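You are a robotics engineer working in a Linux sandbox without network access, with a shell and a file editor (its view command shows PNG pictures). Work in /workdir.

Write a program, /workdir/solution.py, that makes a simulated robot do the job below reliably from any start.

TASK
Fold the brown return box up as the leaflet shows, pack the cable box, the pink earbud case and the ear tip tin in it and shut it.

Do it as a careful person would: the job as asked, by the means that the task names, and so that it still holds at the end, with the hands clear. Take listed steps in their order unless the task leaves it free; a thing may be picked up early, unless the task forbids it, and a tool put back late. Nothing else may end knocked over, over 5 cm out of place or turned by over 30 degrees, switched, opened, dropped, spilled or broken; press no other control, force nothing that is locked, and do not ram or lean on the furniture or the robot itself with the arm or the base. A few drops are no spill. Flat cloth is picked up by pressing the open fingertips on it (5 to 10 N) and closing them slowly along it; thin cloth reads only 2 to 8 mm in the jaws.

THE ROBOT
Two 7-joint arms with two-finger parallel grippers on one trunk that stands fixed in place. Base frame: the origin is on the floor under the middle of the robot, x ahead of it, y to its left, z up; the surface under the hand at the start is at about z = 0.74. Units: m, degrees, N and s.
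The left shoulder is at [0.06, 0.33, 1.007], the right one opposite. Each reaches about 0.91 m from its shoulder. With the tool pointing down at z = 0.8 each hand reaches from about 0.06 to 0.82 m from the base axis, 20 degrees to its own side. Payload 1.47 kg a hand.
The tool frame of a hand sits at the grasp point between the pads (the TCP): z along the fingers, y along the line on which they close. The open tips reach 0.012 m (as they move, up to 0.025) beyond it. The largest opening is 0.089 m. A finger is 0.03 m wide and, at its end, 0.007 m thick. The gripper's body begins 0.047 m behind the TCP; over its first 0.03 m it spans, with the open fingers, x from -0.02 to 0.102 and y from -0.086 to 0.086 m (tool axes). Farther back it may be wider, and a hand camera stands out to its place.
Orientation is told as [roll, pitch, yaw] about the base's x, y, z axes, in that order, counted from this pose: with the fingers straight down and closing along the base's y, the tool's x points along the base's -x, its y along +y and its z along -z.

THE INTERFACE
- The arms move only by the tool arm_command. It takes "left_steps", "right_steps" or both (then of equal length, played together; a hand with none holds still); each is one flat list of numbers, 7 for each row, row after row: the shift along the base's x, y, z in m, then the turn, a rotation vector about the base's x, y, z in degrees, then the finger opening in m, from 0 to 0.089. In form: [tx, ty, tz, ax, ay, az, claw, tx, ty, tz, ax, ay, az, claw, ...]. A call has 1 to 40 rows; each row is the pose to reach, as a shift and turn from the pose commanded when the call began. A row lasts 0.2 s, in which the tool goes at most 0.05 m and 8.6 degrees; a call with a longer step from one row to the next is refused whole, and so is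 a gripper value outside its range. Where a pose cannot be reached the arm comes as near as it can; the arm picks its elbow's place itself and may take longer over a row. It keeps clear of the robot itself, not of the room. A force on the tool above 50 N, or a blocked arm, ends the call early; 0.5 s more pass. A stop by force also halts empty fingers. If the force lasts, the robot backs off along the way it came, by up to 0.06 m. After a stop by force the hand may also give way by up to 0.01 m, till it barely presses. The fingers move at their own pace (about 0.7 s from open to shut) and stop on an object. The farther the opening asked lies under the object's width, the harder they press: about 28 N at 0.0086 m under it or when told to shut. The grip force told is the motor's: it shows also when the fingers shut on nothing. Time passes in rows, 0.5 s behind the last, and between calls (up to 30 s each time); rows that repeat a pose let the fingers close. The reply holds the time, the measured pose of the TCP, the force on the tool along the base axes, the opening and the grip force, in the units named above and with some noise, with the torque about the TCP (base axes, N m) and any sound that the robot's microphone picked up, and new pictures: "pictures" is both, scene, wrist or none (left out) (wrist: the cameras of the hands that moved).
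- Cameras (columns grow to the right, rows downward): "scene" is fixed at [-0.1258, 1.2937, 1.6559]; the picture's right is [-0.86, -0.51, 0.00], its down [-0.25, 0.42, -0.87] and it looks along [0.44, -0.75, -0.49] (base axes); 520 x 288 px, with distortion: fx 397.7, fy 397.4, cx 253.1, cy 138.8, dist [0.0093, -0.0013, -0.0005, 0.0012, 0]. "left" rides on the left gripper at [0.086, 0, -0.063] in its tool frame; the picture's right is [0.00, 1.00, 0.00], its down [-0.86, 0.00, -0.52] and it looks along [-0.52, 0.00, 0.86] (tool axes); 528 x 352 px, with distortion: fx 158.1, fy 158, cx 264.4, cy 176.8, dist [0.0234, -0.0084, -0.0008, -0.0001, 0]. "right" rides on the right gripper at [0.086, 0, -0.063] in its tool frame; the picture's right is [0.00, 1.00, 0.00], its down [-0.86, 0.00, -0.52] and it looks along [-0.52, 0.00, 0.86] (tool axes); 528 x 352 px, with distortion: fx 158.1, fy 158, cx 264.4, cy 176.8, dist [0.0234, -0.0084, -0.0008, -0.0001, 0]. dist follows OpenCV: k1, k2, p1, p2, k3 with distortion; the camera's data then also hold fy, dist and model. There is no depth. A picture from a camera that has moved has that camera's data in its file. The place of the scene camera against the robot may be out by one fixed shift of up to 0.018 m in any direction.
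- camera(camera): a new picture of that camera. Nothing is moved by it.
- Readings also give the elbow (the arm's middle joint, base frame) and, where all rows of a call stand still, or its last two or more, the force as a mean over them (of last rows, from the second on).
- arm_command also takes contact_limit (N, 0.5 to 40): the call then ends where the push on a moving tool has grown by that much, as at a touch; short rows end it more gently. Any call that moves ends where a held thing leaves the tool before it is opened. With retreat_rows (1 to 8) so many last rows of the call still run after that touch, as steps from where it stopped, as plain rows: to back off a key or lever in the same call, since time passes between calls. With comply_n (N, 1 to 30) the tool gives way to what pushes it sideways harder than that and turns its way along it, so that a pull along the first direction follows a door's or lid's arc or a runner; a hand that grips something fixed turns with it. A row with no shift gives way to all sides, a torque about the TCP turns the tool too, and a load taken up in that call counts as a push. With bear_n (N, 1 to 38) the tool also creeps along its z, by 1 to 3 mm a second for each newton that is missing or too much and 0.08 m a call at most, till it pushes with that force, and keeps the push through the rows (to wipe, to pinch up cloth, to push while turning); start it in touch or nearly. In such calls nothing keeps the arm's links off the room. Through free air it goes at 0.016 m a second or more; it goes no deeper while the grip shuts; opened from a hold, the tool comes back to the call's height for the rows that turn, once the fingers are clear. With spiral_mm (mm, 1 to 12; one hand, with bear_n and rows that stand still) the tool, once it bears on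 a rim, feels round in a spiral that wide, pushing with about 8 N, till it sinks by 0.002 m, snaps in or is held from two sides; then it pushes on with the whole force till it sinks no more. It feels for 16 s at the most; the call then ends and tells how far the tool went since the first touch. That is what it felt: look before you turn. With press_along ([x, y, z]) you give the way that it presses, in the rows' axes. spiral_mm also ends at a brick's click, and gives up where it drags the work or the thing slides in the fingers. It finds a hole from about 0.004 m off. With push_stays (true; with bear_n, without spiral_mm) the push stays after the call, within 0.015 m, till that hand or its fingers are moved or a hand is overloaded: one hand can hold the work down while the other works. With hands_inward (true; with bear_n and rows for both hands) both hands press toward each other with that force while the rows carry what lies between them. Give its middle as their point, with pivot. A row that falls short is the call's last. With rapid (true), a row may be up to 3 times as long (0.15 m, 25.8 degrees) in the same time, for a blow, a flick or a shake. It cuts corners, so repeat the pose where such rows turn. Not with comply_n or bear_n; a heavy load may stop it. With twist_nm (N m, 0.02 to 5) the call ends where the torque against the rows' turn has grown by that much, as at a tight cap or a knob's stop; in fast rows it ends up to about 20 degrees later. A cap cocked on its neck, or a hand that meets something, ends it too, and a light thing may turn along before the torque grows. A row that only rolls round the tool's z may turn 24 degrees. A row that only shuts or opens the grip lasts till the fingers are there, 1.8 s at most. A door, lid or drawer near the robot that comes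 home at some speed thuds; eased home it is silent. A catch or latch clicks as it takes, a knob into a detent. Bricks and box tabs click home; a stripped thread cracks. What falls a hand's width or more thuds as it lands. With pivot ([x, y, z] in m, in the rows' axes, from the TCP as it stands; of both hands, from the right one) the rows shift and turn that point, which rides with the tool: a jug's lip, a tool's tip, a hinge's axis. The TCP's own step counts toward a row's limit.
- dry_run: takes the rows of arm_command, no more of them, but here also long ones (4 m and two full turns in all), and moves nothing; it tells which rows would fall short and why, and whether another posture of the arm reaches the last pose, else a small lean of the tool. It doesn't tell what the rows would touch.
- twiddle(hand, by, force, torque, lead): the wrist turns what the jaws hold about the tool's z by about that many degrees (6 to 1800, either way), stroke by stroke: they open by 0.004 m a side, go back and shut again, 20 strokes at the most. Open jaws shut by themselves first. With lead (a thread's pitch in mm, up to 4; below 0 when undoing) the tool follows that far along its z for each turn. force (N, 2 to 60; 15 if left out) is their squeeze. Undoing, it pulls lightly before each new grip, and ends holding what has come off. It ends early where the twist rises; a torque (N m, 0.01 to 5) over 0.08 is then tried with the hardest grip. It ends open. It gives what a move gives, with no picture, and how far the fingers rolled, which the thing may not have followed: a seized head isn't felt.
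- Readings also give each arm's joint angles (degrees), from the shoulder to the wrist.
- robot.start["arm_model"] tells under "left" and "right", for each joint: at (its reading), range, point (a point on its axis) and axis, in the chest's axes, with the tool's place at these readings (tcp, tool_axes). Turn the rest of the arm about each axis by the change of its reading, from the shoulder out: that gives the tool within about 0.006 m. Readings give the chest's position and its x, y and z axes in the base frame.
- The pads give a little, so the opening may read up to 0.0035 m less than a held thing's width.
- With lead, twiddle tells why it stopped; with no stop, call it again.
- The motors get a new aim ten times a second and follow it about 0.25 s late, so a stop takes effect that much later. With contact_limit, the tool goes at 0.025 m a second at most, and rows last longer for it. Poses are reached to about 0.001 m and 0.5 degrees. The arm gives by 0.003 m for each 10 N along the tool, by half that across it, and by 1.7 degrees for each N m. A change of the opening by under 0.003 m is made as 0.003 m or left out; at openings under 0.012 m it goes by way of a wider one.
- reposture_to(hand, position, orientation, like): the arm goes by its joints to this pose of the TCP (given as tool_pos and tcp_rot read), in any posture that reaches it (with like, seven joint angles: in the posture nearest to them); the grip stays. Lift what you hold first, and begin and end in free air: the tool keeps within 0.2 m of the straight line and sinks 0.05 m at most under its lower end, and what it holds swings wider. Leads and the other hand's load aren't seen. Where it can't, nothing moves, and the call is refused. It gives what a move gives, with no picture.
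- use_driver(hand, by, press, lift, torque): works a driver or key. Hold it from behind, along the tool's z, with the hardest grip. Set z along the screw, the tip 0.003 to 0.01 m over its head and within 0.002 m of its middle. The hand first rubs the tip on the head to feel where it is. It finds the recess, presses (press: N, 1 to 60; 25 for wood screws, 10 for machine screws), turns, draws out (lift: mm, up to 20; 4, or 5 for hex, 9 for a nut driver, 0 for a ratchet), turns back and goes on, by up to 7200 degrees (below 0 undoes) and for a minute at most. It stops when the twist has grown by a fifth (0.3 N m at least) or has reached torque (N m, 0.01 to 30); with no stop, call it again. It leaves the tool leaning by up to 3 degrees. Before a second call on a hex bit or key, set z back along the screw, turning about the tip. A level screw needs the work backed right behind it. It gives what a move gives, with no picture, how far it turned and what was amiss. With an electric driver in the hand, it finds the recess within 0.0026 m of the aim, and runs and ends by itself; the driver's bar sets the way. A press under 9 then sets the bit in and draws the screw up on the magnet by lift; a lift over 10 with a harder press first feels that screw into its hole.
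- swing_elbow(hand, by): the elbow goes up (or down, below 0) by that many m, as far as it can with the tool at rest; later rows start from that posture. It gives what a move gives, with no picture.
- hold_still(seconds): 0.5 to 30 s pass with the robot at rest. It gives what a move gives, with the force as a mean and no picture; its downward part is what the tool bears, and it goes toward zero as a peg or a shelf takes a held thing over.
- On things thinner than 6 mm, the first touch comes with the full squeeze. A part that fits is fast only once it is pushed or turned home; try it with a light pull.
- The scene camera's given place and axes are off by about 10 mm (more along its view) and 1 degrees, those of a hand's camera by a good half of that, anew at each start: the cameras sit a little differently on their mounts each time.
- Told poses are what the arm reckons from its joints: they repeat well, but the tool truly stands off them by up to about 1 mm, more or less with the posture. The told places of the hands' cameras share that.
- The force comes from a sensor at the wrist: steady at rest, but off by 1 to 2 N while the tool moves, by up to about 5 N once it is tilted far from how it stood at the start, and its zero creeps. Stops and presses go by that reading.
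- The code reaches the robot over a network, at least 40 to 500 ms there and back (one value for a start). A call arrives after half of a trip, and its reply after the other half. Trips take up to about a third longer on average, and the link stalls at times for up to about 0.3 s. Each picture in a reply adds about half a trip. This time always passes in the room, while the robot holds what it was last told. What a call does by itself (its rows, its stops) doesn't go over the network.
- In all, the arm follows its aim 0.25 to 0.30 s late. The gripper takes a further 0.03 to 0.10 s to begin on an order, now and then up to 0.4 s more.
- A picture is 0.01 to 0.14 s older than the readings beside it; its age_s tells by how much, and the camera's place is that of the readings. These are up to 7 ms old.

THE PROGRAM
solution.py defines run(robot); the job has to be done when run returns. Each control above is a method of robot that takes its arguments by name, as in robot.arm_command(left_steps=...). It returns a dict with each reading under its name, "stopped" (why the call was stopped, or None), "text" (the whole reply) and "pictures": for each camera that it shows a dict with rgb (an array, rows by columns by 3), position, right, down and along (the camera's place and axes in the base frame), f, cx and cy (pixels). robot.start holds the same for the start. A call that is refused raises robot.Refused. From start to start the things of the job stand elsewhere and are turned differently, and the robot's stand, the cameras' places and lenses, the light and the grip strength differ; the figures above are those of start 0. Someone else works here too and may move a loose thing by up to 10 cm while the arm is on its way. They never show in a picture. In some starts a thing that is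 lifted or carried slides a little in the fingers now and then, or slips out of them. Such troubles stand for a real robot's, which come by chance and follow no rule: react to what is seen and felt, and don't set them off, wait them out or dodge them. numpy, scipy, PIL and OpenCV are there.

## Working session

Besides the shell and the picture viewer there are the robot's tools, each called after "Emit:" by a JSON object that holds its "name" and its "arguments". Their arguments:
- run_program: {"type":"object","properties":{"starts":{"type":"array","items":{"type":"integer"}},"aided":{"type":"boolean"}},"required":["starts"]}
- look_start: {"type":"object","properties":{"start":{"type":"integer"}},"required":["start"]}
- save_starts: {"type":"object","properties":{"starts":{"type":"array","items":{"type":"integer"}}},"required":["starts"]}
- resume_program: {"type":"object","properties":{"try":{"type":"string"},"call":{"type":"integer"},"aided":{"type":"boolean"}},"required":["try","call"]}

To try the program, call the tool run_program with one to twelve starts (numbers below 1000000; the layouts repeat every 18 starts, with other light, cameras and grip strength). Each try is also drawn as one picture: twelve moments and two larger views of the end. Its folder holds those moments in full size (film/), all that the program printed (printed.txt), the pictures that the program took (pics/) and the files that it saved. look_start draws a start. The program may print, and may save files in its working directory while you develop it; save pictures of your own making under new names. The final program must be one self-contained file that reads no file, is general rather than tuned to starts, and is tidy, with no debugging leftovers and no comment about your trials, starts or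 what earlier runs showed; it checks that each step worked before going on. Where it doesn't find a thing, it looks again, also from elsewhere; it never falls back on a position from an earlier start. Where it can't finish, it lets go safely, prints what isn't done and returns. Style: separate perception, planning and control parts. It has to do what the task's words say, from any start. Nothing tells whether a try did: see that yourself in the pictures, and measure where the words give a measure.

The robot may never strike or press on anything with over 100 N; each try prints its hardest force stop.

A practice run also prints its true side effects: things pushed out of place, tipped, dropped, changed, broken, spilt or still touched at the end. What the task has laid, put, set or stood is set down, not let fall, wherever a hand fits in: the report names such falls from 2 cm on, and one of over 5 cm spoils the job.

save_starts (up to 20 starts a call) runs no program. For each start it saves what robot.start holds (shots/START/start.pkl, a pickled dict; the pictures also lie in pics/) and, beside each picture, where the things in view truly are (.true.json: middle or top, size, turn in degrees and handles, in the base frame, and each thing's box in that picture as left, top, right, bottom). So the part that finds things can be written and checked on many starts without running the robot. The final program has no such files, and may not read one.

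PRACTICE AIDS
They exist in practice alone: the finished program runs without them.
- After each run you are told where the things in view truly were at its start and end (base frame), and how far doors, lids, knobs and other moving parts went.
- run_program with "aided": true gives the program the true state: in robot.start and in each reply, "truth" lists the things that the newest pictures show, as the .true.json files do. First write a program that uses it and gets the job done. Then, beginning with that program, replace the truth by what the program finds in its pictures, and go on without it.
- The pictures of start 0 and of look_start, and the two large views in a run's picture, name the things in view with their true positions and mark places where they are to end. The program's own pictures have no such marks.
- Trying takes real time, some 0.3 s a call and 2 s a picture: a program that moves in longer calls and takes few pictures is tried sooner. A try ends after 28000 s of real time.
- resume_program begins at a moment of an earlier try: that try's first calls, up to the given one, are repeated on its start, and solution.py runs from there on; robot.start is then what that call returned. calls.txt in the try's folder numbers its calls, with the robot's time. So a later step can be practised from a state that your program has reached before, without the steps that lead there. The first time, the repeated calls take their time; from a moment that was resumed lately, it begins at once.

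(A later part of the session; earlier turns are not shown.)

Emit:
{"name": "run_program", "arguments": {"starts": [54,55,56,57,59,62,63,64,65,67,69,71], "aided": true}}

```text
start 54: the program ran to its end; ended at 934 s after 416 calls; force stops 0; side effects: none; picture: runs/061_start54/film.png
truly, at the start (base frame, m): brown return box middle [0.584, 0.054, 0.741], turned -84.0 degrees; cable box middle [0.682, -0.189, 0.749], turned -42.0 degrees; brown return box inside top [0.585, 0.054, 0.743], turned -84.0 degrees; pink earbud case middle [0.472, 0.31, 0.751], turned 129.0 degrees; ear tip tin middle [0.434, -0.07, 0.748], turned -87.0 degrees; brown return box left front ear middle [0.483, 0.16, 0.741], turned to -0.0 degrees (shut 90.0, open 0.0); brown return box left side middle [0.57, 0.17, 0.741], turned to 0.0 degrees (shut 90.0, open 0.0); green lead middle [0.47, 0.434, 0.742]; green narrow plug middle [0.579, 0.408, 0.744], turned -90.0 degrees; brown return box wall top middle [0.469, 0.041, 0.741], turned to -0.0 degrees (shut 90.0, open 0.0); brown return box right front ear middle [0.51, -0.072, 0.741], turned to 0.0 degrees (shut 90.0, open 0.0); brown return box front wall middle [0.497, 0.044, 0.741], turned to -0.0 degrees (shut 90.0, open 0.0); brown return box inner wall middle [0.441, 0.038, 0.741], turned to -0.0 degrees (shut 90.0, open 0.0); brown return box left back ear middle [0.656, 0.18, 0.741], turned to 0.0 degrees (shut 90.0, open 0.0); green wide plug middle [0.58, 0.46, 0.744], turned -90.0 degrees; brown return box right side middle [0.597, -0.062, 0.741], turned to 0.0 degrees (shut 90.0, open 0.0)
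truly, at the end (base frame, m): brown return box middle [0.511, 0.025, 0.741], turned -179.0 degrees; brown return box inside top [0.511, 0.023, 0.743], turned -179.0 degrees; green lead middle [0.47, 0.434, 0.742]; green narrow plug middle [0.579, 0.408, 0.744], turned -90.0 degrees; green wide plug middle [0.58, 0.46, 0.744], turned -90.0 degrees; brown return box wall top middle [0.51, 0.083, 0.792], turned to 83.0 degrees (shut 90.0, open 0.0); brown return box back wall middle [0.511, -0.038, 0.767], turned to 87.4 degrees (shut 90.0, open 0.0); brown return box front wall middle [0.51, 0.087, 0.767], turned to 89.5 degrees (shut 90.0, open 0.0); brown return box inner wall middle [0.51, 0.08, 0.768], turned to 96.1 degrees (shut 90.0, open 0.0); blue lead middle [0.47, 0.552, 0.742]; brown return box lid middle [0.511, 0.018, 0.792], turned to 91.7 degrees (shut 90.0, open 0.0); brown return box right side middle [0.42, 0.024, 0.767], turned to 91.3 degrees (shut 90.0, open 0.0); brown return box left lid wing middle [0.596, 0.022, 0.774], turned to 94.7 degrees (shut 90.0, open 0.0); brown return box left side middle [0.601, 0.026, 0.767], turned to 91.3 degrees (shut 90.0, open 0.0); duster middle [0.582, -0.566, 0.761], its own corners [[0.541, -0.484, 0.751], [0.58, -0.536, 0.741], [0.683, -0.623, 0.754], [0.547, -0.492, 0.762]], 21% lying open; repaired phone middle [0.751, 0.486, 0.783], turned -90.0 degrees
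truly, parts that move: brown return box left front ear turns from 90 (shut) to 0 (open) degrees: -0 at the start, -71.9 to 157.2 on the way, 89.6 at the end; brown return box left side turns from 90 (shut) to 0 (open) degrees: 0 at the start, 0 to 158.8 on the way, 91.3 at the end; brown return box wall top turns from 90 (shut) to 0 (open) degrees: -0 at the start, -0 to 98.7 on the way, 83 at the end; brown return box right front ear turns from 90 (shut) to 0 (open) degrees: 0 at the start, -70.2 to 159.9 on the way, 89.6 at the end; brown return box front wall turns from 90 (shut) to 0 (open) degrees: -0 at the start, -0.1 to 90.5 on the way, 89.5 at the end; brown return box inner wall turns from 90 (shut) to 0 (open) degrees: -0 at the start, -0 to 108.5 on the way, 96.1 at the end; brown return box left back ear turns from 90 (shut) to 0 (open) degrees: 0 at the start, -71.9 to 159.5 on the way, 89.5 at the end; brown return box right side turns from 90 (shut) to 0 (open) degrees: 0 at the start, 0 to 158.3 on the way, 91.3 at the end

start 55: the program ran to its end; ended at 984 s after 456 calls; force stops 0; side effects: none; picture: runs/061_start55/film.png
truly, at the start (base frame, m): brown return box middle [0.571, 0.039, 0.741], turned -89.0 degrees; cable box middle [0.683, -0.181, 0.749], turned 53.0 degrees; brown return box inside top [0.573, 0.039, 0.743], turned -89.0 degrees; pink earbud case middle [0.429, 0.234, 0.751], turned -5.0 degrees; ear tip tin middle [0.561, -0.183, 0.748], turned -35.0 degrees; brown return box left side middle [0.57, 0.156, 0.741], turned to 0.0 degrees (shut 90.0, open 0.0); brown return box left front ear middle [0.482, 0.154, 0.741], turned to -0.0 degrees (shut 90.0, open 0.0); brown return box left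 back ear middle [0.656, 0.156, 0.741], turned to 0.0 degrees (shut 90.0, open 0.0); green narrow plug middle [0.579, 0.408, 0.744], turned -90.0 degrees; brown return box left lid wing middle [0.741, 0.146, 0.741], turned to 0.0 degrees (shut 90.0, open 0.0); brown return box front wall middle [0.484, 0.038, 0.741], turned to -0.0 degrees (shut 90.0, open 0.0); brown return box back wall middle [0.658, 0.04, 0.741], turned to -0.0 degrees (shut 90.0, open 0.0); brown return box right front ear middle [0.485, -0.079, 0.741], turned to -0.0 degrees (shut 90.0, open 0.0); brown return box wall top middle [0.456, 0.038, 0.741], turned to -0.0 degrees (shut 90.0, open 0.0); repaired phone middle [0.751, 0.402, 0.783], turned -90.0 degrees; brown return box inner wall middle [0.428, 0.037, 0.741], turned to -0.0 degrees (shut 90.0, open 0.0)
truly, at the end (base frame, m): 
truly, parts that move: brown return box left side turns from 90 (shut) to 0 (open) degrees: 0 at the start, 0 to 158.8 on the way, 91.4 at the end; brown return box left front ear turns from 90 (shut) to 0 (open) degrees: -0 at the start, -71.9 to 158 on the way, 89.6 at the end; brown return box left back ear turns from 90 (shut) to 0 (open) degrees: 0 at the start, -71.8 to 160.2 on the way, 90.9 at the end; brown return box left lid wing turns from 90 (shut) to 0 (open) degrees: 0 at the start, 0 to 161.9 on the way, 94.4 at the end; brown return box front wall turns from 90 (shut) to 0 (open) degrees: -0 at the start, -0.1 to 90.5 on the way, 89.5 at the end; brown return box back wall turns from 90 (shut) to 0 (open) degrees: -0 at the start, -1.2 to 89.7 on the way, 38 at the end; brown return box right front ear turns from 90 (shut) to 0 (open) degrees: -0 at the start, -70.6 to 157.5 on the way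, 89.6 at the end; brown return box wall top turns from 90 (shut) to 0 (open) degrees: -0 at the start, -0 to 98.7 on the way, 84.4 at the end

start 56: the program ran to its end; ended at 1178 s after 485 calls; force stops 0; side effects: none; picture: runs/061_start56/film.png
truly, at the start (base frame, m): brown return box middle [0.428, -0.032, 0.741], turned -98.0 degrees; cable box middle [0.369, -0.221, 0.749], turned -45.0 degrees; brown return box inside top [0.429, -0.032, 0.743], turned -98.0 degrees; pink earbud case middle [0.276, 0.256, 0.751], turned 116.0 degrees; ear tip tin middle [0.256, -0.192, 0.748], turned -156.0 degrees; brown return box left side middle [0.443, 0.084, 0.741], turned to 0.0 degrees (shut 90.0, open 0.0); brown return box left front ear middle [0.357, 0.095, 0.741], turned to -0.0 degrees (shut 90.0, open 0.0); brown return box left back ear middle [0.529, 0.072, 0.741], turned to 0.0 degrees (shut 90.0, open 0.0); brown return box right side middle [0.412, -0.147, 0.741], turned to 0.0 degrees (shut 90.0, open 0.0); brown return box right back ear middle [0.497, -0.159, 0.741], turned to 0.0 degrees (shut 90.0, open 0.0); brown return box right front ear middle [0.325, -0.135, 0.741], turned to -0.0 degrees (shut 90.0, open 0.0); brown return box front wall middle [0.342, -0.02, 0.741], turned to -0.0 degrees (shut 90.0, open 0.0); brown return box left lid wing middle [0.611, 0.049, 0.741], turned to 0.0 degrees (shut 90.0, open 0.0); brown return box back wall middle [0.514, -0.044, 0.741], turned to -0.0 degrees (shut 90.0, open 0.0); brown return box wall top middle [0.314, -0.016, 0.741], turned to -0.0 degrees (shut 90.0, open 0.0); brown return box right lid wing middle [0.583, -0.159, 0.741], turned to 0.0 degrees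 (shut 90.0, open 0.0)
truly, at the end (base frame, m): brown return box middle [0.479, 0.023, 0.741], turned -180.0 degrees; cable box middle [0.535, 0.02, 0.752], turned -90.0 degrees; brown return box inside top [0.479, 0.021, 0.743], turned -180.0 degrees; pink earbud case middle [0.398, 0.08, 0.805], turned 91.0 degrees; ear tip tin middle [0.256, -0.192, 0.748], turned -156.0 degrees; brown return box right side middle [0.388, 0.022, 0.767], turned to 91.4 degrees (shut 90.0, open 0.0); brown return box wall top middle [0.479, 0.081, 0.792], turned to 85.7 degrees (shut 90.0, open 0.0); brown return box right back ear middle [0.417, -0.035, 0.766], turned to 92.0 degrees (shut 90.0, open 0.0); brown return box inner wall middle [0.479, 0.077, 0.767], turned to 93.4 degrees (shut 90.0, open 0.0); brown return box front wall middle [0.479, 0.085, 0.767], turned to 89.5 degrees (shut 90.0, open 0.0); brown return box lid flap middle [0.48, -0.164, 0.862], turned to 60.7 degrees (shut 90.0, open 0.0); brown return box right lid wing middle [0.395, -0.114, 0.823], turned to 96.1 degrees (shut 90.0, open 0.0); brown return box back wall middle [0.48, -0.059, 0.757], turned to 38.3 degrees (shut 90.0, open 0.0); brown return box lid middle [0.48, -0.123, 0.807], turned to -0.6 degrees (shut 90.0, open 0.0); brown return box left back ear middle [0.542, -0.035, 0.766], turned to 90.5 degrees (shut 90.0, open 0.0); brown return box left side middle [0.57, 0.023, 0.767], turned to 91.3 degrees (shut 90.0, open 0.0)
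truly, parts that move: brown return box left side turns from 90 (shut) to 0 (open) degrees: 0 at the start, 0 to 159 on the way, 91.3 at the end; brown return box left front ear turns from 90 (shut) to 0 (open) degrees: -0 at the start, -72.6 to 157.7 on the way, 89.6 at the end; brown return box left back ear turns from 90 (shut) to 0 (open) degrees: 0 at the start, -72.5 to 159.1 on the way, 90.5 at the end; brown return box right side turns from 90 (shut) to 0 (open) degrees: 0 at the start, 0 to 159.3 on the way, 91.4 at the end; brown return box right back ear turns from 90 (shut) to 0 (open) degrees: 0 at the start, -73.4 to 162 on the way, 92 at the end; brown return box right front ear turns from 90 (shut) to 0 (open) degrees: -0 at the start, -73.5 to 159.9 on the way, 89.6 at the end; brown return box front wall turns from 90 (shut) to 0 (open) degrees: -0 at the start, -0 to 90.5 on the way, 89.5 at the end; brown return box left lid wing turns from 90 (shut) to 0 (open) degrees: 0 at the start, 0 to 163.3 on the way, 95.9 at the end

start 57: the program ran to its end; ended at 1009 s after 455 calls; force stops 0; side effects: none; picture: runs/061_start57/film.png
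truly, at the start (base frame, m): brown return box middle [0.371, -0.061, 0.741], turned -98.0 degrees; cable box middle [0.463, -0.268, 0.749], turned 150.0 degrees; brown return box inside top [0.372, -0.061, 0.743], turned -98.0 degrees; pink earbud case middle [0.326, 0.202, 0.751], turned 140.0 degrees; ear tip tin middle [0.357, -0.26, 0.748], turned 70.0 degrees; brown return box left side middle [0.387, 0.054, 0.741], turned to 0.0 degrees (shut 90.0, open 0.0); brown return box left front ear middle [0.301, 0.066, 0.741], turned to -0.0 degrees (shut 90.0, open 0.0); brown return box right back ear middle [0.44, -0.189, 0.741], turned to 0.0 degrees (shut 90.0, open 0.0); brown return box left back ear middle [0.473, 0.042, 0.741], turned to 0.0 degrees (shut 90.0, open 0.0); brown return box right lid wing middle [0.525, -0.19, 0.741], turned to 0.0 degrees (shut 90.0, open 0.0); brown return box right side middle [0.354, -0.177, 0.741], turned to 0.0 degrees (shut 90.0, open 0.0); brown return box front wall middle [0.285, -0.049, 0.741], turned to -0.0 degrees (shut 90.0, open 0.0); brown return box back wall middle [0.457, -0.074, 0.741], turned to -0.0 degrees (shut 90.0, open 0.0); brown return box wall top middle [0.257, -0.045, 0.741], turned to -0.0 degrees (shut 90.0, open 0.0); brown return box left lid wing middle [0.555, 0.019, 0.741], turned to 0.0 degrees (shut 90.0, open 0.0); brown return box inner wall middle [0.229, -0.041, 0.741], turned to -0.0 degrees (shut 90.0, open 0.0)
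truly, at the end (base frame, m): brown return box middle [0.661, 0.089, 0.741], turned 179.0 degrees; cable box middle [0.716, 0.08, 0.752], turned 90.0 degrees; brown return box inside top [0.661, 0.087, 0.743], turned 179.0 degrees; pink earbud case middle [0.603, 0.118, 0.754], turned -179.0 degrees; ear tip tin middle [0.345, -0.284, 0.748], turned 70.0 degrees; brown return box wall top middle [0.662, 0.147, 0.792], turned to 87.6 degrees (shut 90.0, open 0.0); brown return box left side middle [0.752, 0.087, 0.767], turned to 91.4 degrees (shut 90.0, open 0.0); brown return box front wall middle [0.662, 0.151, 0.767], turned to 89.4 degrees (shut 90.0, open 0.0); brown return box left back ear middle [0.723, 0.03, 0.766], turned to 90.3 degrees (shut 90.0, open 0.0); brown return box left lid wing middle [0.745, -0.051, 0.822], turned to 94.3 degrees (shut 90.0, open 0.0); brown return box back wall middle [0.66, 0.007, 0.757], turned to 37.3 degrees (shut 90.0, open 0.0); brown return box lid middle [0.659, -0.058, 0.806], turned to -0.6 degrees (shut 90.0, open 0.0); brown return box right lid wing middle [0.574, -0.048, 0.822], turned to 94.7 degrees (shut 90.0, open 0.0); brown return box right back ear middle [0.597, 0.033, 0.766], turned to 92.3 degrees (shut 90.0, open 0.0); brown return box lid flap middle [0.658, -0.101, 0.86], turned to 59.5 degrees (shut 90.0, open 0.0); brown return box right side middle [0.57, 0.09, 0.767], turned to 90.0 degrees (shut 90.0, open 0.0)
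truly, parts that move: brown return box left side turns from 90 (shut) to 0 (open) degrees: 0 at the start, 0 to 158.7 on the way, 91.4 at the end; brown return box left front ear turns from 90 (shut) to 0 (open) degrees: -0 at the start, -71.5 to 157.7 on the way, 89.6 at the end; brown return box right back ear turns from 90 (shut) to 0 (open) degrees: 0 at the start, -73.7 to 161.3 on the way, 92.3 at the end; brown return box left back ear turns from 90 (shut) to 0 (open) degrees: 0 at the start, -71.5 to 159.2 on the way, 90.3 at the end; brown return box right lid wing turns from 90 (shut) to 0 (open) degrees: 0 at the start, 0 to 162.3 on the way, 94.7 at the end; brown return box right side turns from 90 (shut) to 0 (open) degrees: 0 at the start, 0 to 159.4 on the way, 90 at the end; brown return box front wall turns from 90 (shut) to 0 (open) degrees: -0 at the start, -0.1 to 90.6 on the way, 89.4 at the end; brown return box back wall turns from 90 (shut) to 0 (open) degrees: -0 at the start, -1.6 to 90 on the way, 37.3 at the end

start 59: the program ran to its end; ended at 963 s after 362 calls; force stops 0; side effects: none; picture: runs/061_start59/film.png
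truly, at the start (base frame, m): brown return box middle [0.447, -0.126, 0.741], turned -57.0 degrees; cable box middle [0.445, -0.359, 0.749], turned -34.0 degrees; brown return box inside top [0.448, -0.125, 0.743], turned -57.0 degrees; pink earbud case middle [0.405, 0.154, 0.751], turned -12.0 degrees; ear tip tin middle [0.581, -0.331, 0.748], turned 22.0 degrees; brown return box left back ear middle [0.457, 0.019, 0.741], turned to 0.0 degrees (shut 90.0, open 0.0); brown return box left lid wing middle [0.534, 0.055, 0.741], turned to 0.0 degrees (shut 90.0, open 0.0); brown return box left side middle [0.384, -0.028, 0.741], turned to 0.0 degrees (shut 90.0, open 0.0); brown return box back wall middle [0.52, -0.079, 0.741], turned to -0.0 degrees (shut 90.0, open 0.0); brown return box lid middle [0.589, -0.035, 0.741], turned to -0.0 degrees (shut 90.0, open 0.0); brown return box right front ear middle [0.436, -0.271, 0.741], turned to -0.0 degrees (shut 90.0, open 0.0); brown return box left front ear middle [0.31, -0.075, 0.741], turned to -0.0 degrees (shut 90.0, open 0.0); brown return box lid flap middle [0.653, 0.006, 0.741], turned to 0.0 degrees (shut 90.0, open 0.0); brown return box front wall middle [0.374, -0.173, 0.741], turned to -0.0 degrees (shut 90.0, open 0.0); brown return box right side middle [0.51, -0.224, 0.741], turned to -0.0 degrees (shut 90.0, open 0.0); brown return box right back ear middle [0.582, -0.178, 0.741], turned to 0.0 degrees (shut 90.0, open 0.0)
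truly, at the end (base frame, m): brown return box inside top [0.502, 0.012, 0.743], turned -179.0 degrees; green lead middle [0.419, 0.284, 0.742]; green wide plug middle [0.53, 0.31, 0.744], turned -90.0 degrees; blue lead middle [0.42, 0.402, 0.742]; green narrow plug middle [0.529, 0.258, 0.744], turned -90.0 degrees; blue narrow plug middle [0.529, 0.376, 0.744], turned -90.0 degrees; blue wide plug middle [0.53, 0.428, 0.744], turned -90.0 degrees; brown return box wall top middle [0.501, 0.072, 0.792], turned to 83.1 degrees (shut 90.0, open 0.0); brown return box front wall middle [0.501, 0.075, 0.767], turned to 89.5 degrees (shut 90.0, open 0.0); brown return box back wall middle [0.504, -0.049, 0.767], turned to 87.6 degrees (shut 90.0, open 0.0); brown return box inner wall middle [0.501, 0.068, 0.768], turned to 96.0 degrees (shut 90.0, open 0.0); repaired phone middle [0.701, 0.336, 0.783], turned -90.0 degrees; repaired phone middle [0.701, 0.252, 0.783], turned -90.0 degrees; brown return box lid middle [0.502, 0.006, 0.79], turned to 94.2 degrees (shut 90.0, open 0.0); repaired phone middle [0.701, 0.42, 0.783], turned -90.0 degrees; brown return box right side middle [0.411, 0.012, 0.767], turned to 91.3 degrees (shut 90.0, open 0.0)
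truly, parts that move: brown return box left back ear turns from 90 (shut) to 0 (open) degrees: 0 at the start, -71.4 to 159.9 on the way, 89.5 at the end; brown return box left lid wing turns from 90 (shut) to 0 (open) degrees: 0 at the start, 0 to 162 on the way, 95.2 at the end; brown return box left side turns from 90 (shut) to 0 (open) degrees: 0 at the start, 0 to 158.7 on the way, 91.3 at the end; brown return box back wall turns from 90 (shut) to 0 (open) degrees: -0 at the start, -1.2 to 90.6 on the way, 87.6 at the end; brown return box lid turns from 90 (shut) to 0 (open) degrees: -0 at the start, -0.2 to 94.2 on the way, 94.2 at the end; brown return box right front ear turns from 90 (shut) to 0 (open) degrees: -0 at the start, -70.2 to 159.6 on the way, 89.6 at the end; brown return box left front ear turns from 90 (shut) to 0 (open) degrees: -0 at the start, -71.5 to 159 on the way, 89.6 at the end; brown return box lid flap turns from 90 (shut) to 0 (open) degrees: 0 at the start, 0 to 105.7 on the way, 85.5 at the end

start 62: the program ran to its end; ended at 1328 s after 517 calls; force stops 0; side effects: none; picture: runs/061_start62/film.png
truly, at the start (base frame, m): brown return box middle [0.431, -0.007, 0.741], turned -63.0 degrees; cable box middle [0.549, -0.223, 0.749], turned 19.0 degrees; brown return box inside top [0.433, -0.006, 0.743], turned -63.0 degrees; pink earbud case middle [0.457, 0.219, 0.751], turned -46.0 degrees; ear tip tin middle [0.652, -0.107, 0.748], turned -77.0 degrees; brown return box right front ear middle [0.407, -0.151, 0.741], turned to -0.0 degrees (shut 90.0, open 0.0); brown return box right side middle [0.485, -0.111, 0.741], turned to -0.0 degrees (shut 90.0, open 0.0); brown return box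 wall top middle [0.329, -0.06, 0.741], turned to -0.0 degrees (shut 90.0, open 0.0); brown return box right back ear middle [0.561, -0.071, 0.741], turned to 0.0 degrees (shut 90.0, open 0.0); brown return box front wall middle [0.354, -0.047, 0.741], turned to -0.0 degrees (shut 90.0, open 0.0); brown return box inner wall middle [0.304, -0.072, 0.741], turned to -0.0 degrees (shut 90.0, open 0.0); brown return box left back ear middle [0.455, 0.136, 0.741], turned to 0.0 degrees (shut 90.0, open 0.0); brown return box left side middle [0.378, 0.097, 0.741], turned to 0.0 degrees (shut 90.0, open 0.0); brown return box left lid wing middle [0.535, 0.165, 0.741], turned to 0.0 degrees (shut 90.0, open 0.0); brown return box left front ear middle [0.3, 0.057, 0.741], turned to -0.0 degrees (shut 90.0, open 0.0); brown return box back wall middle [0.508, 0.033, 0.741], turned to -0.0 degrees (shut 90.0, open 0.0)
truly, at the end (base frame, m): brown return box middle [0.502, 0.015, 0.741], turned -180.0 degrees; cable box middle [0.558, 0.011, 0.752], turned 90.0 degrees; brown return box inside top [0.502, 0.013, 0.743], turned -180.0 degrees; pink earbud case middle [0.498, 0.01, 0.754], turned -90.0 degrees; ear tip tin middle [0.58, 0.008, 0.78], turned -77.0 degrees; brown return box lid flap middle [0.503, -0.165, 0.869], turned to 61.2 degrees (shut 90.0, open 0.0); brown return box wall top middle [0.502, 0.073, 0.792], turned to 84.5 degrees (shut 90.0, open 0.0); brown return box inner wall middle [0.502, 0.069, 0.768], turned to 94.6 degrees (shut 90.0, open 0.0); brown return box front wall middle [0.502, 0.077, 0.767], turned to 89.5 degrees (shut 90.0, open 0.0); brown return box left side middle [0.593, 0.015, 0.767], turned to 91.4 degrees (shut 90.0,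 open 0.0); brown return box left lid wing middle [0.587, -0.117, 0.827], turned to 96.3 degrees (shut 90.0, open 0.0); brown return box left back ear middle [0.565, -0.043, 0.766], turned to 90.5 degrees (shut 90.0, open 0.0); brown return box lid middle [0.502, -0.127, 0.812], turned to -0.3 degrees (shut 90.0, open 0.0); brown return box right lid wing middle [0.417, -0.118, 0.827], turned to 96.0 degrees (shut 90.0, open 0.0); brown return box back wall middle [0.502, -0.066, 0.758], turned to 41.4 degrees (shut 90.0, open 0.0); brown return box right back ear middle [0.439, -0.043, 0.766], turned to 92.2 degrees (shut 90.0, open 0.0)
truly, parts that move: brown return box right front ear turns from 90 (shut) to 0 (open) degrees: -0 at the start, -71 to 159.3 on the way, 89.6 at the end; brown return box right side turns from 90 (shut) to 0 (open) degrees: -0 at the start, -0 to 158.5 on the way, 91.4 at the end; brown return box wall top turns from 90 (shut) to 0 (open) degrees: -0 at the start, -0 to 98.7 on the way, 84.5 at the end; brown return box right back ear turns from 90 (shut) to 0 (open) degrees: 0 at the start, -71 to 161.8 on the way, 92.2 at the end; brown return box front wall turns from 90 (shut) to 0 (open) degrees: -0 at the start, -0.1 to 90.6 on the way, 89.5 at the end; brown return box inner wall turns from 90 (shut) to 0 (open) degrees: -0 at the start, -0 to 108.7 on the way, 94.6 at the end; brown return box left back ear turns from 90 (shut) to 0 (open) degrees: 0 at the start, -72.7 to 158.5 on the way, 90.5 at the end; brown return box left side turns from 90 (shut) to 0 (open) degrees: 0 at the start, 0 to 159.1 on the way, 91.4 at the end

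start 63: the program ran to its end; ended at 921 s after 400 calls; force stops 0; side effects: none; picture: runs/061_start63/film.png
truly, at the start (base frame, m): brown return box middle [0.499, -0.136, 0.741], turned -64.0 degrees; cable box middle [0.651, -0.302, 0.749], turned -105.0 degrees; brown return box inside top [0.501, -0.135, 0.743], turned -64.0 degrees; pink earbud case middle [0.451, 0.182, 0.751], turned 70.0 degrees; ear tip tin middle [0.422, -0.342, 0.748], turned 170.0 degrees; brown return box left side middle [0.448, -0.031, 0.741], turned to -0.0 degrees (shut 90.0, open 0.0); brown return box left back ear middle [0.525, 0.007, 0.741], turned to 0.0 degrees (shut 90.0, open 0.0); brown return box inner wall middle [0.371, -0.199, 0.741], turned to -0.0 degrees (shut 90.0, open 0.0); brown return box wall top middle [0.396, -0.187, 0.741], turned to -0.0 degrees (shut 90.0, open 0.0); brown return box right front ear middle [0.472, -0.279, 0.741], turned to -0.0 degrees (shut 90.0, open 0.0); brown return box left front ear middle [0.369, -0.07, 0.741], turned to -0.0 degrees (shut 90.0, open 0.0); brown return box front wall middle [0.421, -0.174, 0.741], turned to -0.0 degrees (shut 90.0, open 0.0); brown return box left lid wing middle [0.606, 0.034, 0.741], turned to 0.0 degrees (shut 90.0, open 0.0); brown return box back wall middle [0.577, -0.098, 0.741], turned to -0.0 degrees (shut 90.0, open 0.0); brown return box right side middle [0.55, -0.241, 0.741], turned to 0.0 degrees (shut 90.0, open 0.0); brown return box lid middle [0.65, -0.062, 0.741], turned to -0.0 degrees (shut 90.0, open 0.0)
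truly, at the end (base frame, m): brown return box inside top [0.51, 0.013, 0.743], turned -179.0 degrees; green lead middle [0.469, 0.284, 0.742]; blue lead middle [0.47, 0.402, 0.742]; green wide plug middle [0.58, 0.31, 0.744], turned -90.0 degrees; green narrow plug middle [0.579, 0.258, 0.744], turned -90.0 degrees; blue narrow plug middle [0.579, 0.376, 0.744], turned -90.0 degrees; blue wide plug middle [0.58, 0.428, 0.744], turned -90.0 degrees; brown return box wall top middle [0.51, 0.074, 0.792], turned to 84.7 degrees (shut 90.0, open 0.0); brown return box back wall middle [0.511, -0.048, 0.767], turned to 87.4 degrees (shut 90.0, open 0.0); brown return box front wall middle [0.509, 0.077, 0.767], turned to 89.5 degrees (shut 90.0, open 0.0); brown return box inner wall middle [0.51, 0.07, 0.768], turned to 94.5 degrees (shut 90.0, open 0.0); brown return box lid middle [0.51, 0.008, 0.792], turned to 91.7 degrees (shut 90.0, open 0.0); brown return box right side middle [0.419, 0.014, 0.767], turned to 91.4 degrees (shut 90.0, open 0.0); repaired phone middle [0.751, 0.336, 0.783], turned -90.0 degrees; repaired phone middle [0.751, 0.252, 0.783], turned -90.0 degrees; brown return box left lid wing middle [0.596, 0.012, 0.774], turned to 94.7 degrees (shut 90.0, open 0.0)
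truly, parts that move: brown return box left side turns from 90 (shut) to 0 (open) degrees: -0 at the start, -0 to 158.9 on the way, 91.4 at the end; brown return box left back ear turns from 90 (shut) to 0 (open) degrees: 0 at the start, -72.2 to 159.3 on the way, 89.5 at the end; brown return box inner wall turns from 90 (shut) to 0 (open) degrees: -0 at the start, -0 to 109.4 on the way, 94.5 at the end; brown return box wall top turns from 90 (shut) to 0 (open) degrees: -0 at the start, -0 to 98.9 on the way, 84.7 at the end; brown return box right front ear turns from 90 (shut) to 0 (open) degrees: -0 at the start, -70.7 to 159.2 on the way, 89.6 at the end; brown return box left front ear turns from 90 (shut) to 0 (open) degrees: -0 at the start, -72.3 to 157.5 on the way, 89.6 at the end; brown return box front wall turns from 90 (shut) to 0 (open) degrees: -0 at the start, -0.1 to 90.5 on the way, 89.5 at the end; brown return box left lid wing turns from 90 (shut) to 0 (open) degrees: 0 at the start, 0 to 163.3 on the way, 94.7 at the end

start 64: the program ran to its end; ended at 871 s after 385 calls; force stops 0; side effects: none; picture: runs/061_start64/film.png
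truly, at the start (base frame, m): brown return box middle [0.487, 0.007, 0.741], turned -72.0 degrees; cable box middle [0.381, -0.27, 0.749], turned 175.0 degrees; brown return box inside top [0.489, 0.007, 0.743], turned -72.0 degrees; pink earbud case middle [0.428, 0.248, 0.751], turned -151.0 degrees; ear tip tin middle [0.67, -0.169, 0.748], turned -50.0 degrees; brown return box left side middle [0.451, 0.118, 0.741], turned to 0.0 degrees (shut 90.0, open 0.0); brown return box left front ear middle [0.368, 0.091, 0.741], turned to -0.0 degrees (shut 90.0, open 0.0); brown return box left back ear middle [0.533, 0.144, 0.741], turned to 0.0 degrees (shut 90.0, open 0.0); brown return box right side middle [0.523, -0.104, 0.741], turned to 0.0 degrees (shut 90.0, open 0.0); brown return box right front ear middle [0.44, -0.131, 0.741], turned to -0.0 degrees (shut 90.0, open 0.0); brown return box front wall middle [0.405, -0.02, 0.741], turned to -0.0 degrees (shut 90.0, open 0.0); brown return box back wall middle [0.57, 0.034, 0.741], turned to -0.0 degrees (shut 90.0, open 0.0); brown return box left lid wing middle [0.618, 0.16, 0.741], turned to 0.0 degrees (shut 90.0, open 0.0); brown return box right back ear middle [0.605, -0.077, 0.741], turned to 0.0 degrees (shut 90.0, open 0.0); brown return box wall top middle [0.378, -0.029, 0.741], turned to -0.0 degrees (shut 90.0, open 0.0); brown return box inner wall middle [0.351, -0.037, 0.741], turned to -0.0 degrees (shut 90.0, open 0.0)
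truly, at the end (base frame, m): brown return box middle [0.503, 0.025, 0.741], turned 180.0 degrees; brown return box inside top [0.503, 0.023, 0.743], turned 180.0 degrees; green lead middle [0.419, 0.384, 0.742]; green narrow plug middle [0.529, 0.358, 0.744], turned -90.0 degrees; green wide plug middle [0.53, 0.41, 0.744], turned -90.0 degrees; blue lead middle [0.42, 0.502, 0.742]; blue narrow plug middle [0.529, 0.476, 0.744], turned -90.0 degrees; brown return box wall top middle [0.503, 0.083, 0.792], turned to 84.9 degrees (shut 90.0, open 0.0); brown return box back wall middle [0.503, -0.038, 0.767], turned to 87.5 degrees (shut 90.0, open 0.0); brown return box front wall middle [0.503, 0.087, 0.767], turned to 89.4 degrees (shut 90.0, open 0.0); brown return box inner wall middle [0.503, 0.08, 0.767], turned to 94.3 degrees (shut 90.0, open 0.0); blue wide plug middle [0.53, 0.528, 0.744], turned -90.0 degrees; repaired phone middle [0.701, 0.352, 0.783], turned -90.0 degrees; brown return box lid middle [0.503, 0.018, 0.791], turned to 92.8 degrees (shut 90.0, open 0.0); repaired phone middle [0.701, 0.436, 0.783], turned -90.0 degrees; brown return box right side middle [0.412, 0.025, 0.767], turned to 91.3 degrees (shut 90.0, open 0.0)
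truly, parts that move: brown return box left side turns from 90 (shut) to 0 (open) degrees: 0 at the start, 0 to 159.2 on the way, 91.3 at the end; brown return box left front ear turns from 90 (shut) to 0 (open) degrees: -0 at the start, -73.1 to 159.7 on the way, 89.6 at the end; brown return box left back ear turns from 90 (shut) to 0 (open) degrees: 0 at the start, -73.1 to 158.9 on the way, 89.5 at the end; brown return box right side turns from 90 (shut) to 0 (open) degrees: 0 at the start, 0 to 158.6 on the way, 91.3 at the end; brown return box right front ear turns from 90 (shut) to 0 (open) degrees: -0 at the start, -71.4 to 159.4 on the way, 89.6 at the end; brown return box front wall turns from 90 (shut) to 0 (open) degrees: -0 at the start, -0.1 to 90.6 on the way, 89.4 at the end; brown return box back wall turns from 90 (shut) to 0 (open) degrees: -0 at the start, -1.1 to 90.5 on the way, 87.5 at the end; brown return box left lid wing turns from 90 (shut) to 0 (open) degrees: 0 at the start, 0 to 162.4 on the way, 94.2 at the end

start 65: the program ran to its end; ended at 990 s after 423 calls; force stops 0; side effects: none; picture: runs/061_start65/film.png
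truly, at the start (base frame, m): brown return box middle [0.384, -0.099, 0.741], turned -98.0 degrees; cable box middle [0.27, -0.309, 0.749], turned -34.0 degrees; brown return box inside top [0.386, -0.099, 0.743], turned -98.0 degrees; pink earbud case middle [0.278, 0.164, 0.751], turned 30.0 degrees; ear tip tin middle [0.354, -0.307, 0.748], turned 15.0 degrees; brown return box left back ear middle [0.486, 0.004, 0.741], turned to 0.0 degrees (shut 90.0, open 0.0); brown return box left side middle [0.401, 0.017, 0.741], turned to 0.0 degrees (shut 90.0, open 0.0); brown return box left lid wing middle [0.569, -0.019, 0.741], turned to 0.0 degrees (shut 90.0, open 0.0); brown return box left front ear middle [0.314, 0.029, 0.741], turned to -0.0 degrees (shut 90.0, open 0.0); brown return box back wall middle [0.47, -0.111, 0.741], turned to -0.0 degrees (shut 90.0, open 0.0); brown return box right back ear middle [0.453, -0.226, 0.741], turned to 0.0 degrees (shut 90.0, open 0.0); brown return box right lid wing middle [0.539, -0.227, 0.741], turned to 0.0 degrees (shut 90.0, open 0.0); repaired phone middle [0.601, 0.252, 0.783], turned -90.0 degrees; brown return box lid middle [0.551, -0.123, 0.741], turned to -0.0 degrees (shut 90.0, open 0.0); green narrow plug middle [0.429, 0.258, 0.744], turned -90.0 degrees; brown return box front wall middle [0.298, -0.086, 0.741], turned to -0.0 degrees (shut 90.0, open 0.0)
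truly, at the end (base frame, m): brown return box middle [0.476, -0.007, 0.741], turned -179.0 degrees; cable box middle [0.415, 0.004, 0.763], turned -75.0 degrees; brown return box inside top [0.476, -0.009, 0.743], turned -179.0 degrees; pink earbud case middle [0.278, 0.164, 0.751], turned 30.0 degrees; ear tip tin middle [0.354, -0.307, 0.748], turned 15.0 degrees; brown return box wall top middle [0.475, 0.052, 0.792], turned to 83.9 degrees (shut 90.0, open 0.0); brown return box inner wall middle [0.475, 0.048, 0.768], turned to 95.2 degrees (shut 90.0, open 0.0); brown return box front wall middle [0.475, 0.055, 0.767], turned to 89.5 degrees (shut 90.0, open 0.0); brown return box left side middle [0.567, -0.005, 0.767], turned to 91.4 degrees (shut 90.0, open 0.0); brown return box left back ear middle [0.541, -0.063, 0.766], turned to 91.3 degrees (shut 90.0, open 0.0); brown return box left lid wing middle [0.565, -0.141, 0.824], turned to 94.7 degrees (shut 90.0, open 0.0); green wide plug middle [0.43, 0.31, 0.744], turned -90.0 degrees; green narrow plug middle [0.429, 0.258, 0.744], turned -90.0 degrees; brown return box lid middle [0.48, -0.152, 0.808], turned to -0.3 degrees (shut 90.0, open 0.0); brown return box back wall middle [0.478, -0.088, 0.757], turned to 38.6 degrees (shut 90.0, open 0.0); brown return box right back ear middle [0.415, -0.066, 0.766], turned to 92.1 degrees (shut 90.0, open 0.0)
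truly, parts that move: brown return box left back ear turns from 90 (shut) to 0 (open) degrees: 0 at the start, -71.9 to 160.8 on the way, 91.3 at the end; brown return box left side turns from 90 (shut) to 0 (open) degrees: 0 at the start, 0 to 158.8 on the way, 91.4 at the end; brown return box left lid wing turns from 90 (shut) to 0 (open) degrees: 0 at the start, 0 to 161.6 on the way, 94.7 at the end; brown return box left front ear turns from 90 (shut) to 0 (open) degrees: -0 at the start, -72 to 157.9 on the way, 89.6 at the end; brown return box back wall turns from 90 (shut) to 0 (open) degrees: -0 at the start, -1.3 to 89.7 on the way, 38.6 at the end; brown return box right back ear turns from 90 (shut) to 0 (open) degrees: 0 at the start, -74.5 to 162 on the way, 92.1 at the end; brown return box right lid wing turns from 90 (shut) to 0 (open) degrees: 0 at the start, 0 to 163.4 on the way, 96 at the end; brown return box lid turns from 90 (shut) to 0 (open) degrees: -0 at the start, -0.3 to 0.9 on the way, -0.3 at the end

start 67: the program ran to its end; ended at 868 s after 371 calls; force stops 0; side effects: none; picture: runs/061_start67/film.png
truly, at the start (base frame, m): brown return box middle [0.435, -0.039, 0.741], turned -115.0 degrees; cable box middle [0.46, -0.249, 0.749], turned -28.0 degrees; brown return box inside top [0.437, -0.039, 0.743], turned -115.0 degrees; pink earbud case middle [0.323, 0.188, 0.751], turned -126.0 degrees; ear tip tin middle [0.376, -0.232, 0.748], turned 103.0 degrees; brown return box left front ear middle [0.404, 0.104, 0.741], turned to -0.0 degrees (shut 90.0, open 0.0); brown return box left side middle [0.484, 0.068, 0.741], turned to 0.0 degrees (shut 90.0, open 0.0); brown return box left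 back ear middle [0.562, 0.031, 0.741], turned to 0.0 degrees (shut 90.0, open 0.0); brown return box front wall middle [0.356, -0.002, 0.741], turned to -0.0 degrees (shut 90.0, open 0.0); brown return box wall top middle [0.33, 0.009, 0.741], turned to -0.0 degrees (shut 90.0, open 0.0); brown return box inner wall middle [0.305, 0.021, 0.741], turned to -0.0 degrees (shut 90.0, open 0.0); brown return box right side middle [0.387, -0.145, 0.741], turned to 0.0 degrees (shut 90.0, open 0.0); brown return box right back ear middle [0.465, -0.18, 0.741], turned to 0.0 degrees (shut 90.0, open 0.0); brown return box back wall middle [0.514, -0.075, 0.741], turned to -0.0 degrees (shut 90.0, open 0.0); brown return box right front ear middle [0.307, -0.108, 0.741], turned to -0.0 degrees (shut 90.0, open 0.0); green narrow plug middle [0.479, 0.358, 0.744], turned -90.0 degrees
truly, at the end (base frame, m): brown return box inside top [0.503, 0.021, 0.743], turned -179.0 degrees; green narrow plug middle [0.479, 0.358, 0.744], turned -90.0 degrees; green lead middle [0.369, 0.384, 0.742]; green wide plug middle [0.48, 0.41, 0.744], turned -90.0 degrees; blue narrow plug middle [0.479, 0.476, 0.744], turned -90.0 degrees; repaired phone middle [0.651, 0.352, 0.783], turned -90.0 degrees; blue lead middle [0.37, 0.502, 0.742]; brown return box wall top middle [0.502, 0.082, 0.792], turned to 83.8 degrees (shut 90.0, open 0.0); blue wide plug middle [0.48, 0.528, 0.744], turned -90.0 degrees; brown return box front wall middle [0.502, 0.085, 0.767], turned to 89.5 degrees (shut 90.0, open 0.0); brown return box back wall middle [0.505, -0.04, 0.767], turned to 87.5 degrees (shut 90.0, open 0.0); repaired phone middle [0.651, 0.436, 0.783], turned -90.0 degrees; brown return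 box inner wall middle [0.502, 0.078, 0.768], turned to 95.3 degrees (shut 90.0, open 0.0); brown return box lid flap middle [0.502, 0.073, 0.77], turned to 86.7 degrees (shut 90.0, open 0.0); brown return box lid middle [0.504, 0.016, 0.791], turned to 93.0 degrees (shut 90.0, open 0.0); brown return box right side middle [0.413, 0.021, 0.767], turned to 91.4 degrees (shut 90.0, open 0.0)
truly, parts that move: brown return box left front ear turns from 90 (shut) to 0 (open) degrees: -0 at the start, -70.8 to 157.5 on the way, 89.6 at the end; brown return box left side turns from 90 (shut) to 0 (open) degrees: 0 at the start, 0 to 158.5 on the way, 91.3 at the end; brown return box left back ear turns from 90 (shut) to 0 (open) degrees: 0 at the start, -70.8 to 159.8 on the way, 89.5 at the end; brown return box front wall turns from 90 (shut) to 0 (open) degrees: -0 at the start, -0.1 to 90.5 on the way, 89.5 at the end; brown return box wall top turns from 90 (shut) to 0 (open) degrees: -0 at the start, -0 to 98.7 on the way, 83.8 at the end; brown return box inner wall turns from 90 (shut) to 0 (open) degrees: -0 at the start, -0 to 108.8 on the way, 95.3 at the end; brown return box right side turns from 90 (shut) to 0 (open) degrees: 0 at the start, 0 to 159.6 on the way, 91.4 at the end; brown return box right back ear turns from 90 (shut) to 0 (open) degrees: 0 at the start, -74.5 to 160.4 on the way, 89.5 at the end

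start 69: the program ran to its end; ended at 946 s after 395 calls; force stops 0; side effects: none; picture: runs/061_start69/film.png
truly, at the start (base frame, m): brown return box middle [0.457, 0.022, 0.741], turned -82.0 degrees; cable box middle [0.579, -0.162, 0.749], turned 64.0 degrees; brown return box inside top [0.459, 0.022, 0.743], turned -82.0 degrees; pink earbud case middle [0.434, 0.263, 0.751], turned 13.0 degrees; ear tip tin middle [0.469, -0.174, 0.748], turned 39.0 degrees; brown return box left side middle [0.442, 0.137, 0.741], turned to 0.0 degrees (shut 90.0, open 0.0); brown return box left front ear middle [0.355, 0.126, 0.741], turned to -0.0 degrees (shut 90.0, open 0.0); brown return box left back ear middle [0.527, 0.149, 0.741], turned to 0.0 degrees (shut 90.0, open 0.0); brown return box right side middle [0.473, -0.094, 0.741], turned to -0.0 degrees (shut 90.0, open 0.0); brown return box right front ear middle [0.386, -0.105, 0.741], turned to -0.0 degrees (shut 90.0, open 0.0); brown return box right back ear middle [0.558, -0.082, 0.741], turned to 0.0 degrees (shut 90.0, open 0.0); brown return box front wall middle [0.371, 0.01, 0.741], turned to -0.0 degrees (shut 90.0, open 0.0); brown return box left lid wing middle [0.613, 0.149, 0.741], turned to 0.0 degrees (shut 90.0, open 0.0); brown return box back wall middle [0.543, 0.033, 0.741], turned to -0.0 degrees (shut 90.0, open 0.0); brown return box wall top middle [0.343, 0.007, 0.741], turned to -0.0 degrees (shut 90.0, open 0.0); brown return box inner wall middle [0.316, 0.003, 0.741], turned to -0.0 degrees (shut 90.0, open 0.0)
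truly, at the end (base frame, m): brown return box inside top [0.51, 0.019, 0.743], turned -179.0 degrees; green lead middle [0.469, 0.484, 0.742]; brown return box wall top middle [0.509, 0.08, 0.792], turned to 84.1 degrees (shut 90.0, open 0.0); green narrow plug middle [0.579, 0.458, 0.744], turned -90.0 degrees; brown return box front wall middle [0.509, 0.083, 0.767], turned to 89.5 degrees (shut 90.0, open 0.0); brown return box back wall middle [0.511, -0.042, 0.767], turned to 87.5 degrees (shut 90.0, open 0.0); brown return box inner wall middle [0.509, 0.076, 0.768], turned to 95.1 degrees (shut 90.0, open 0.0); brown return box lid middle [0.51, 0.014, 0.791], turned to 92.6 degrees (shut 90.0, open 0.0); brown return box right side middle [0.419, 0.02, 0.767], turned to 91.4 degrees (shut 90.0, open 0.0); duster middle [0.583, -0.516, 0.761], its own corners [[0.541, -0.433, 0.751], [0.58, -0.485, 0.741], [0.683, -0.572, 0.754], [0.547, -0.442, 0.762]], 21% lying open; blue lead middle [0.47, 0.602, 0.742]; brown return box left lid wing middle [0.596, 0.018, 0.773], turned to 94.3 degrees (shut 90.0, open 0.0); brown return box left side middle [0.601, 0.023, 0.767], turned to 91.3 degrees (shut 90.0, open 0.0); repaired phone middle [0.751, 0.452, 0.783], turned -90.0 degrees; repaired phone middle [0.751, 0.536, 0.783], turned -90.0 degrees
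truly, parts that move: brown return box left side turns from 90 (shut) to 0 (open) degrees: 0 at the start, 0 to 159.3 on the way, 91.3 at the end; brown return box left front ear turns from 90 (shut) to 0 (open) degrees: -0 at the start, -73.6 to 157.6 on the way, 89.6 at the end; brown return box left back ear turns from 90 (shut) to 0 (open) degrees: 0 at the start, -73.5 to 160 on the way, 89.5 at the end; brown return box right side turns from 90 (shut) to 0 (open) degrees: -0 at the start, -0 to 159.2 on the way, 91.4 at the end; brown return box right front ear turns from 90 (shut) to 0 (open) degrees: -0 at the start, -73.1 to 161.6 on the way, 89.6 at the end; brown return box right back ear turns from 90 (shut) to 0 (open) degrees: 0 at the start, -73 to 162.1 on the way, 89.5 at the end; brown return box front wall turns from 90 (shut) to 0 (open) degrees: -0 at the start, -0.1 to 90.5 on the way, 89.5 at the end; brown return box left lid wing turns from 90 (shut) to 0 (open) degrees: 0 at the start, 0 to 162.1 on the way, 94.3 at the end

start 71: the program ran to its end; ended at 1204 s after 481 calls; force stops 0; side effects: none; picture: runs/061_start71/film.png
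truly, at the start (base frame, m): brown return box middle [0.382, -0.115, 0.741], turned -89.0 degrees; cable box middle [0.632, -0.359, 0.749], turned 6.0 degrees; brown return box inside top [0.384, -0.115, 0.743], turned -89.0 degrees; pink earbud case middle [0.373, 0.125, 0.751], turned 87.0 degrees; ear tip tin middle [0.505, -0.321, 0.748], turned 172.0 degrees; brown return box left back ear middle [0.465, 0.004, 0.741], turned to 0.0 degrees (shut 90.0, open 0.0); brown return box left side middle [0.379, 0.002, 0.741], turned to 0.0 degrees (shut 90.0, open 0.0); brown return box left lid wing middle [0.55, -0.005, 0.741], turned to 0.0 degrees (shut 90.0, open 0.0); brown return box back wall middle [0.469, -0.113, 0.741], turned to -0.0 degrees (shut 90.0, open 0.0); brown return box lid middle [0.55, -0.111, 0.741], turned to -0.0 degrees (shut 90.0, open 0.0); brown return box left front ear middle [0.292, 0.0, 0.741], turned to -0.0 degrees (shut 90.0, open 0.0); brown return box lid flap middle [0.627, -0.109, 0.741], turned to -0.0 degrees (shut 90.0, open 0.0); brown return box front wall middle [0.295, -0.117, 0.741], turned to -0.0 degrees (shut 90.0, open 0.0); brown return box right back ear middle [0.471, -0.229, 0.741], turned to 0.0 degrees (shut 90.0, open 0.0); brown return box wall top middle [0.267, -0.118, 0.741], turned to -0.0 degrees (shut 90.0, open 0.0); brown return box right lid wing middle [0.556, -0.216, 0.741], turned to 0.0 degrees (shut 90.0, open 0.0)
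truly, at the end (base frame, m): brown return box inside top [0.502, 0.009, 0.743], turned 179.0 degrees; green wide plug middle [0.48, 0.31, 0.744], turned -90.0 degrees; green narrow plug middle [0.479, 0.258, 0.744], turned -90.0 degrees; green lead middle [0.369, 0.284, 0.742]; blue narrow plug middle [0.479, 0.376, 0.744], turned -90.0 degrees; blue lead middle [0.37, 0.402, 0.742]; blue wide plug middle [0.48, 0.428, 0.744], turned -90.0 degrees; repaired phone middle [0.651, 0.336, 0.783], turned -90.0 degrees; repaired phone middle [0.651, 0.252, 0.783], turned -90.0 degrees; brown return box wall top middle [0.503, 0.069, 0.792], turned to 84.4 degrees (shut 90.0, open 0.0); brown return box back wall middle [0.502, -0.052, 0.767], turned to 87.5 degrees (shut 90.0, open 0.0); repaired phone middle [0.651, 0.42, 0.783], turned -90.0 degrees; brown return box front wall middle [0.503, 0.072, 0.767], turned to 89.5 degrees (shut 90.0, open 0.0); brown return box inner wall middle [0.503, 0.065, 0.768], turned to 94.7 degrees (shut 90.0, open 0.0); brown return box lid flap middle [0.503, 0.061, 0.772], turned to 87.5 degrees (shut 90.0, open 0.0); brown return box lid middle [0.502, 0.003, 0.792], turned to 92.1 degrees (shut 90.0, open 0.0)
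truly, parts that move: brown return box left back ear turns from 90 (shut) to 0 (open) degrees: 0 at the start, -71.4 to 158.8 on the way, 90.1 at the end; brown return box left side turns from 90 (shut) to 0 (open) degrees: 0 at the start, 0 to 158.7 on the way, 91.4 at the end; brown return box left lid wing turns from 90 (shut) to 0 (open) degrees: 0 at the start, 0 to 163.5 on the way, 95.7 at the end; brown return box back wall turns from 90 (shut) to 0 (open) degrees: -0 at the start, -1.3 to 90.6 on the way, 87.5 at the end; brown return box lid turns from 90 (shut) to 0 (open) degrees: -0 at the start, -0.2 to 92.1 on the way, 92.1 at the end; brown return box left front ear turns from 90 (shut) to 0 (open) degrees: -0 at the start, -71.5 to 154.6 on the way, 89.6 at the end; brown return box lid flap turns from 90 (shut) to 0 (open) degrees: -0 at the start, -0 to 107 on the way, 87.5 at the end; brown return box front wall turns from 90 (shut) to 0 (open) degrees: -0 at the start, -0.1 to 90.5 on the way, 89.5 at the end
```

```bash
cd /workdir; for d in runs/061_*; do echo == $d; grep -a -E '^[a-zA-Z]|stray' $d/out.txt | grep -v '^faults' | cut -c1-130 | uniq -c; done
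```

```text
== runs/061_start54
      1 FAULT drop at (381,-72,61)
      1 pack the ear tip tin: stopped: the held thing left the tool
      1 pack the ear tip tin: stopped in row 9 (right hand): the held thing left the tool; the commanded pose is now the measured one
      1 FAULT abort
      1 shut the lid: injected stop
      1   stray 0.000
      1 DONE t=934
== runs/061_start55
      1 FAULT drop at (7,90,88)
      1 pack the cable box: stopped: the held thing left the tool
      5 pack the cable box: the cable box is not where it was
      1 FAILED pack the cable box
== runs/061_start56
      1 FAULT drop at (-19,-268,61)
      1 raise the right side: stopped: the held thing left the tool
      1 pack the cable box: stopped in row 31 (right hand): the held thing left the tool; the commanded pose is now the measured one
      1 FAULT drop at (-58,-78,90)
      1 pack the earbud case: stopped: the held thing left the tool
      5 pack the earbud case: the earbud case is not where it was
      1 FAILED pack the earbud case
== runs/061_start57
      1 FAULT drop at (-33,-47,90)
      1 pack the earbud case: stopped: the held thing left the tool
      2 pack the earbud case: a finger met the earbud case
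      1 pack the earbud case: the jaws missed the earbud case
      1 pack the earbud case: a finger met the earbud case
      1 pack the earbud case: the left hand cannot reach there
      1 FAILED pack the earbud case
== runs/061_start59
      1 FAULT drop at (371,-60,43)
      1 pack the cable box: stopped: the held thing left the tool
      1   stray 0.000
      1 DONE t=962
== runs/061_start62
      1 FAULT abort
      1 crease the back wall: injected stop
      1 FAULT drop at (8,85,90)
      1 pack the ear tip tin: stopped: the held thing left the tool
      5 pack the ear tip tin: the ear tip tin is not where it was
      1 FAILED pack the ear tip tin
== runs/061_start63
      1 FAULT abort
      1 fold the flap: injected stop
      1 FAULT drop at (359,6,45)
      1 pack the earbud case: stopped: the held thing left the tool
      1   stray 0.012
      1 DONE t=921
== runs/061_start64
      1 FAULT drop at (-28,-24,90)
      1 pack the earbud case: stopped: the held thing left the tool
      1   stray 0.006
      1 DONE t=870
== runs/061_start65
      1 FAULT drop at (8,-78,88)
      1 pack the cable box: stopped: the held thing left the tool
      5 pack the cable box: the cable box is not where it was
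      1 FAILED pack the cable box
== runs/061_start67
      1 FAULT abort
      1 fold the back ears in: injected stop
      1   stray 0.000
      1 DONE t=868
== runs/061_start69
      1 FAULT drop at (339,-51,45)
      1 pack the ear tip tin: stopped: the held thing left the tool
      1 FAULT abort
      1 shut the lid: injected stop
      1   stray 0.000
      1 DONE t=946
== runs/061_start71
      1 FAULT abort
      1 raise the left side: injected stop
      3 raise the left side: the finger slid off the edge
      1 FAULT abort
      1 shut the lid: injected stop
      1   stray 0.000
      1 DONE t=1204
```

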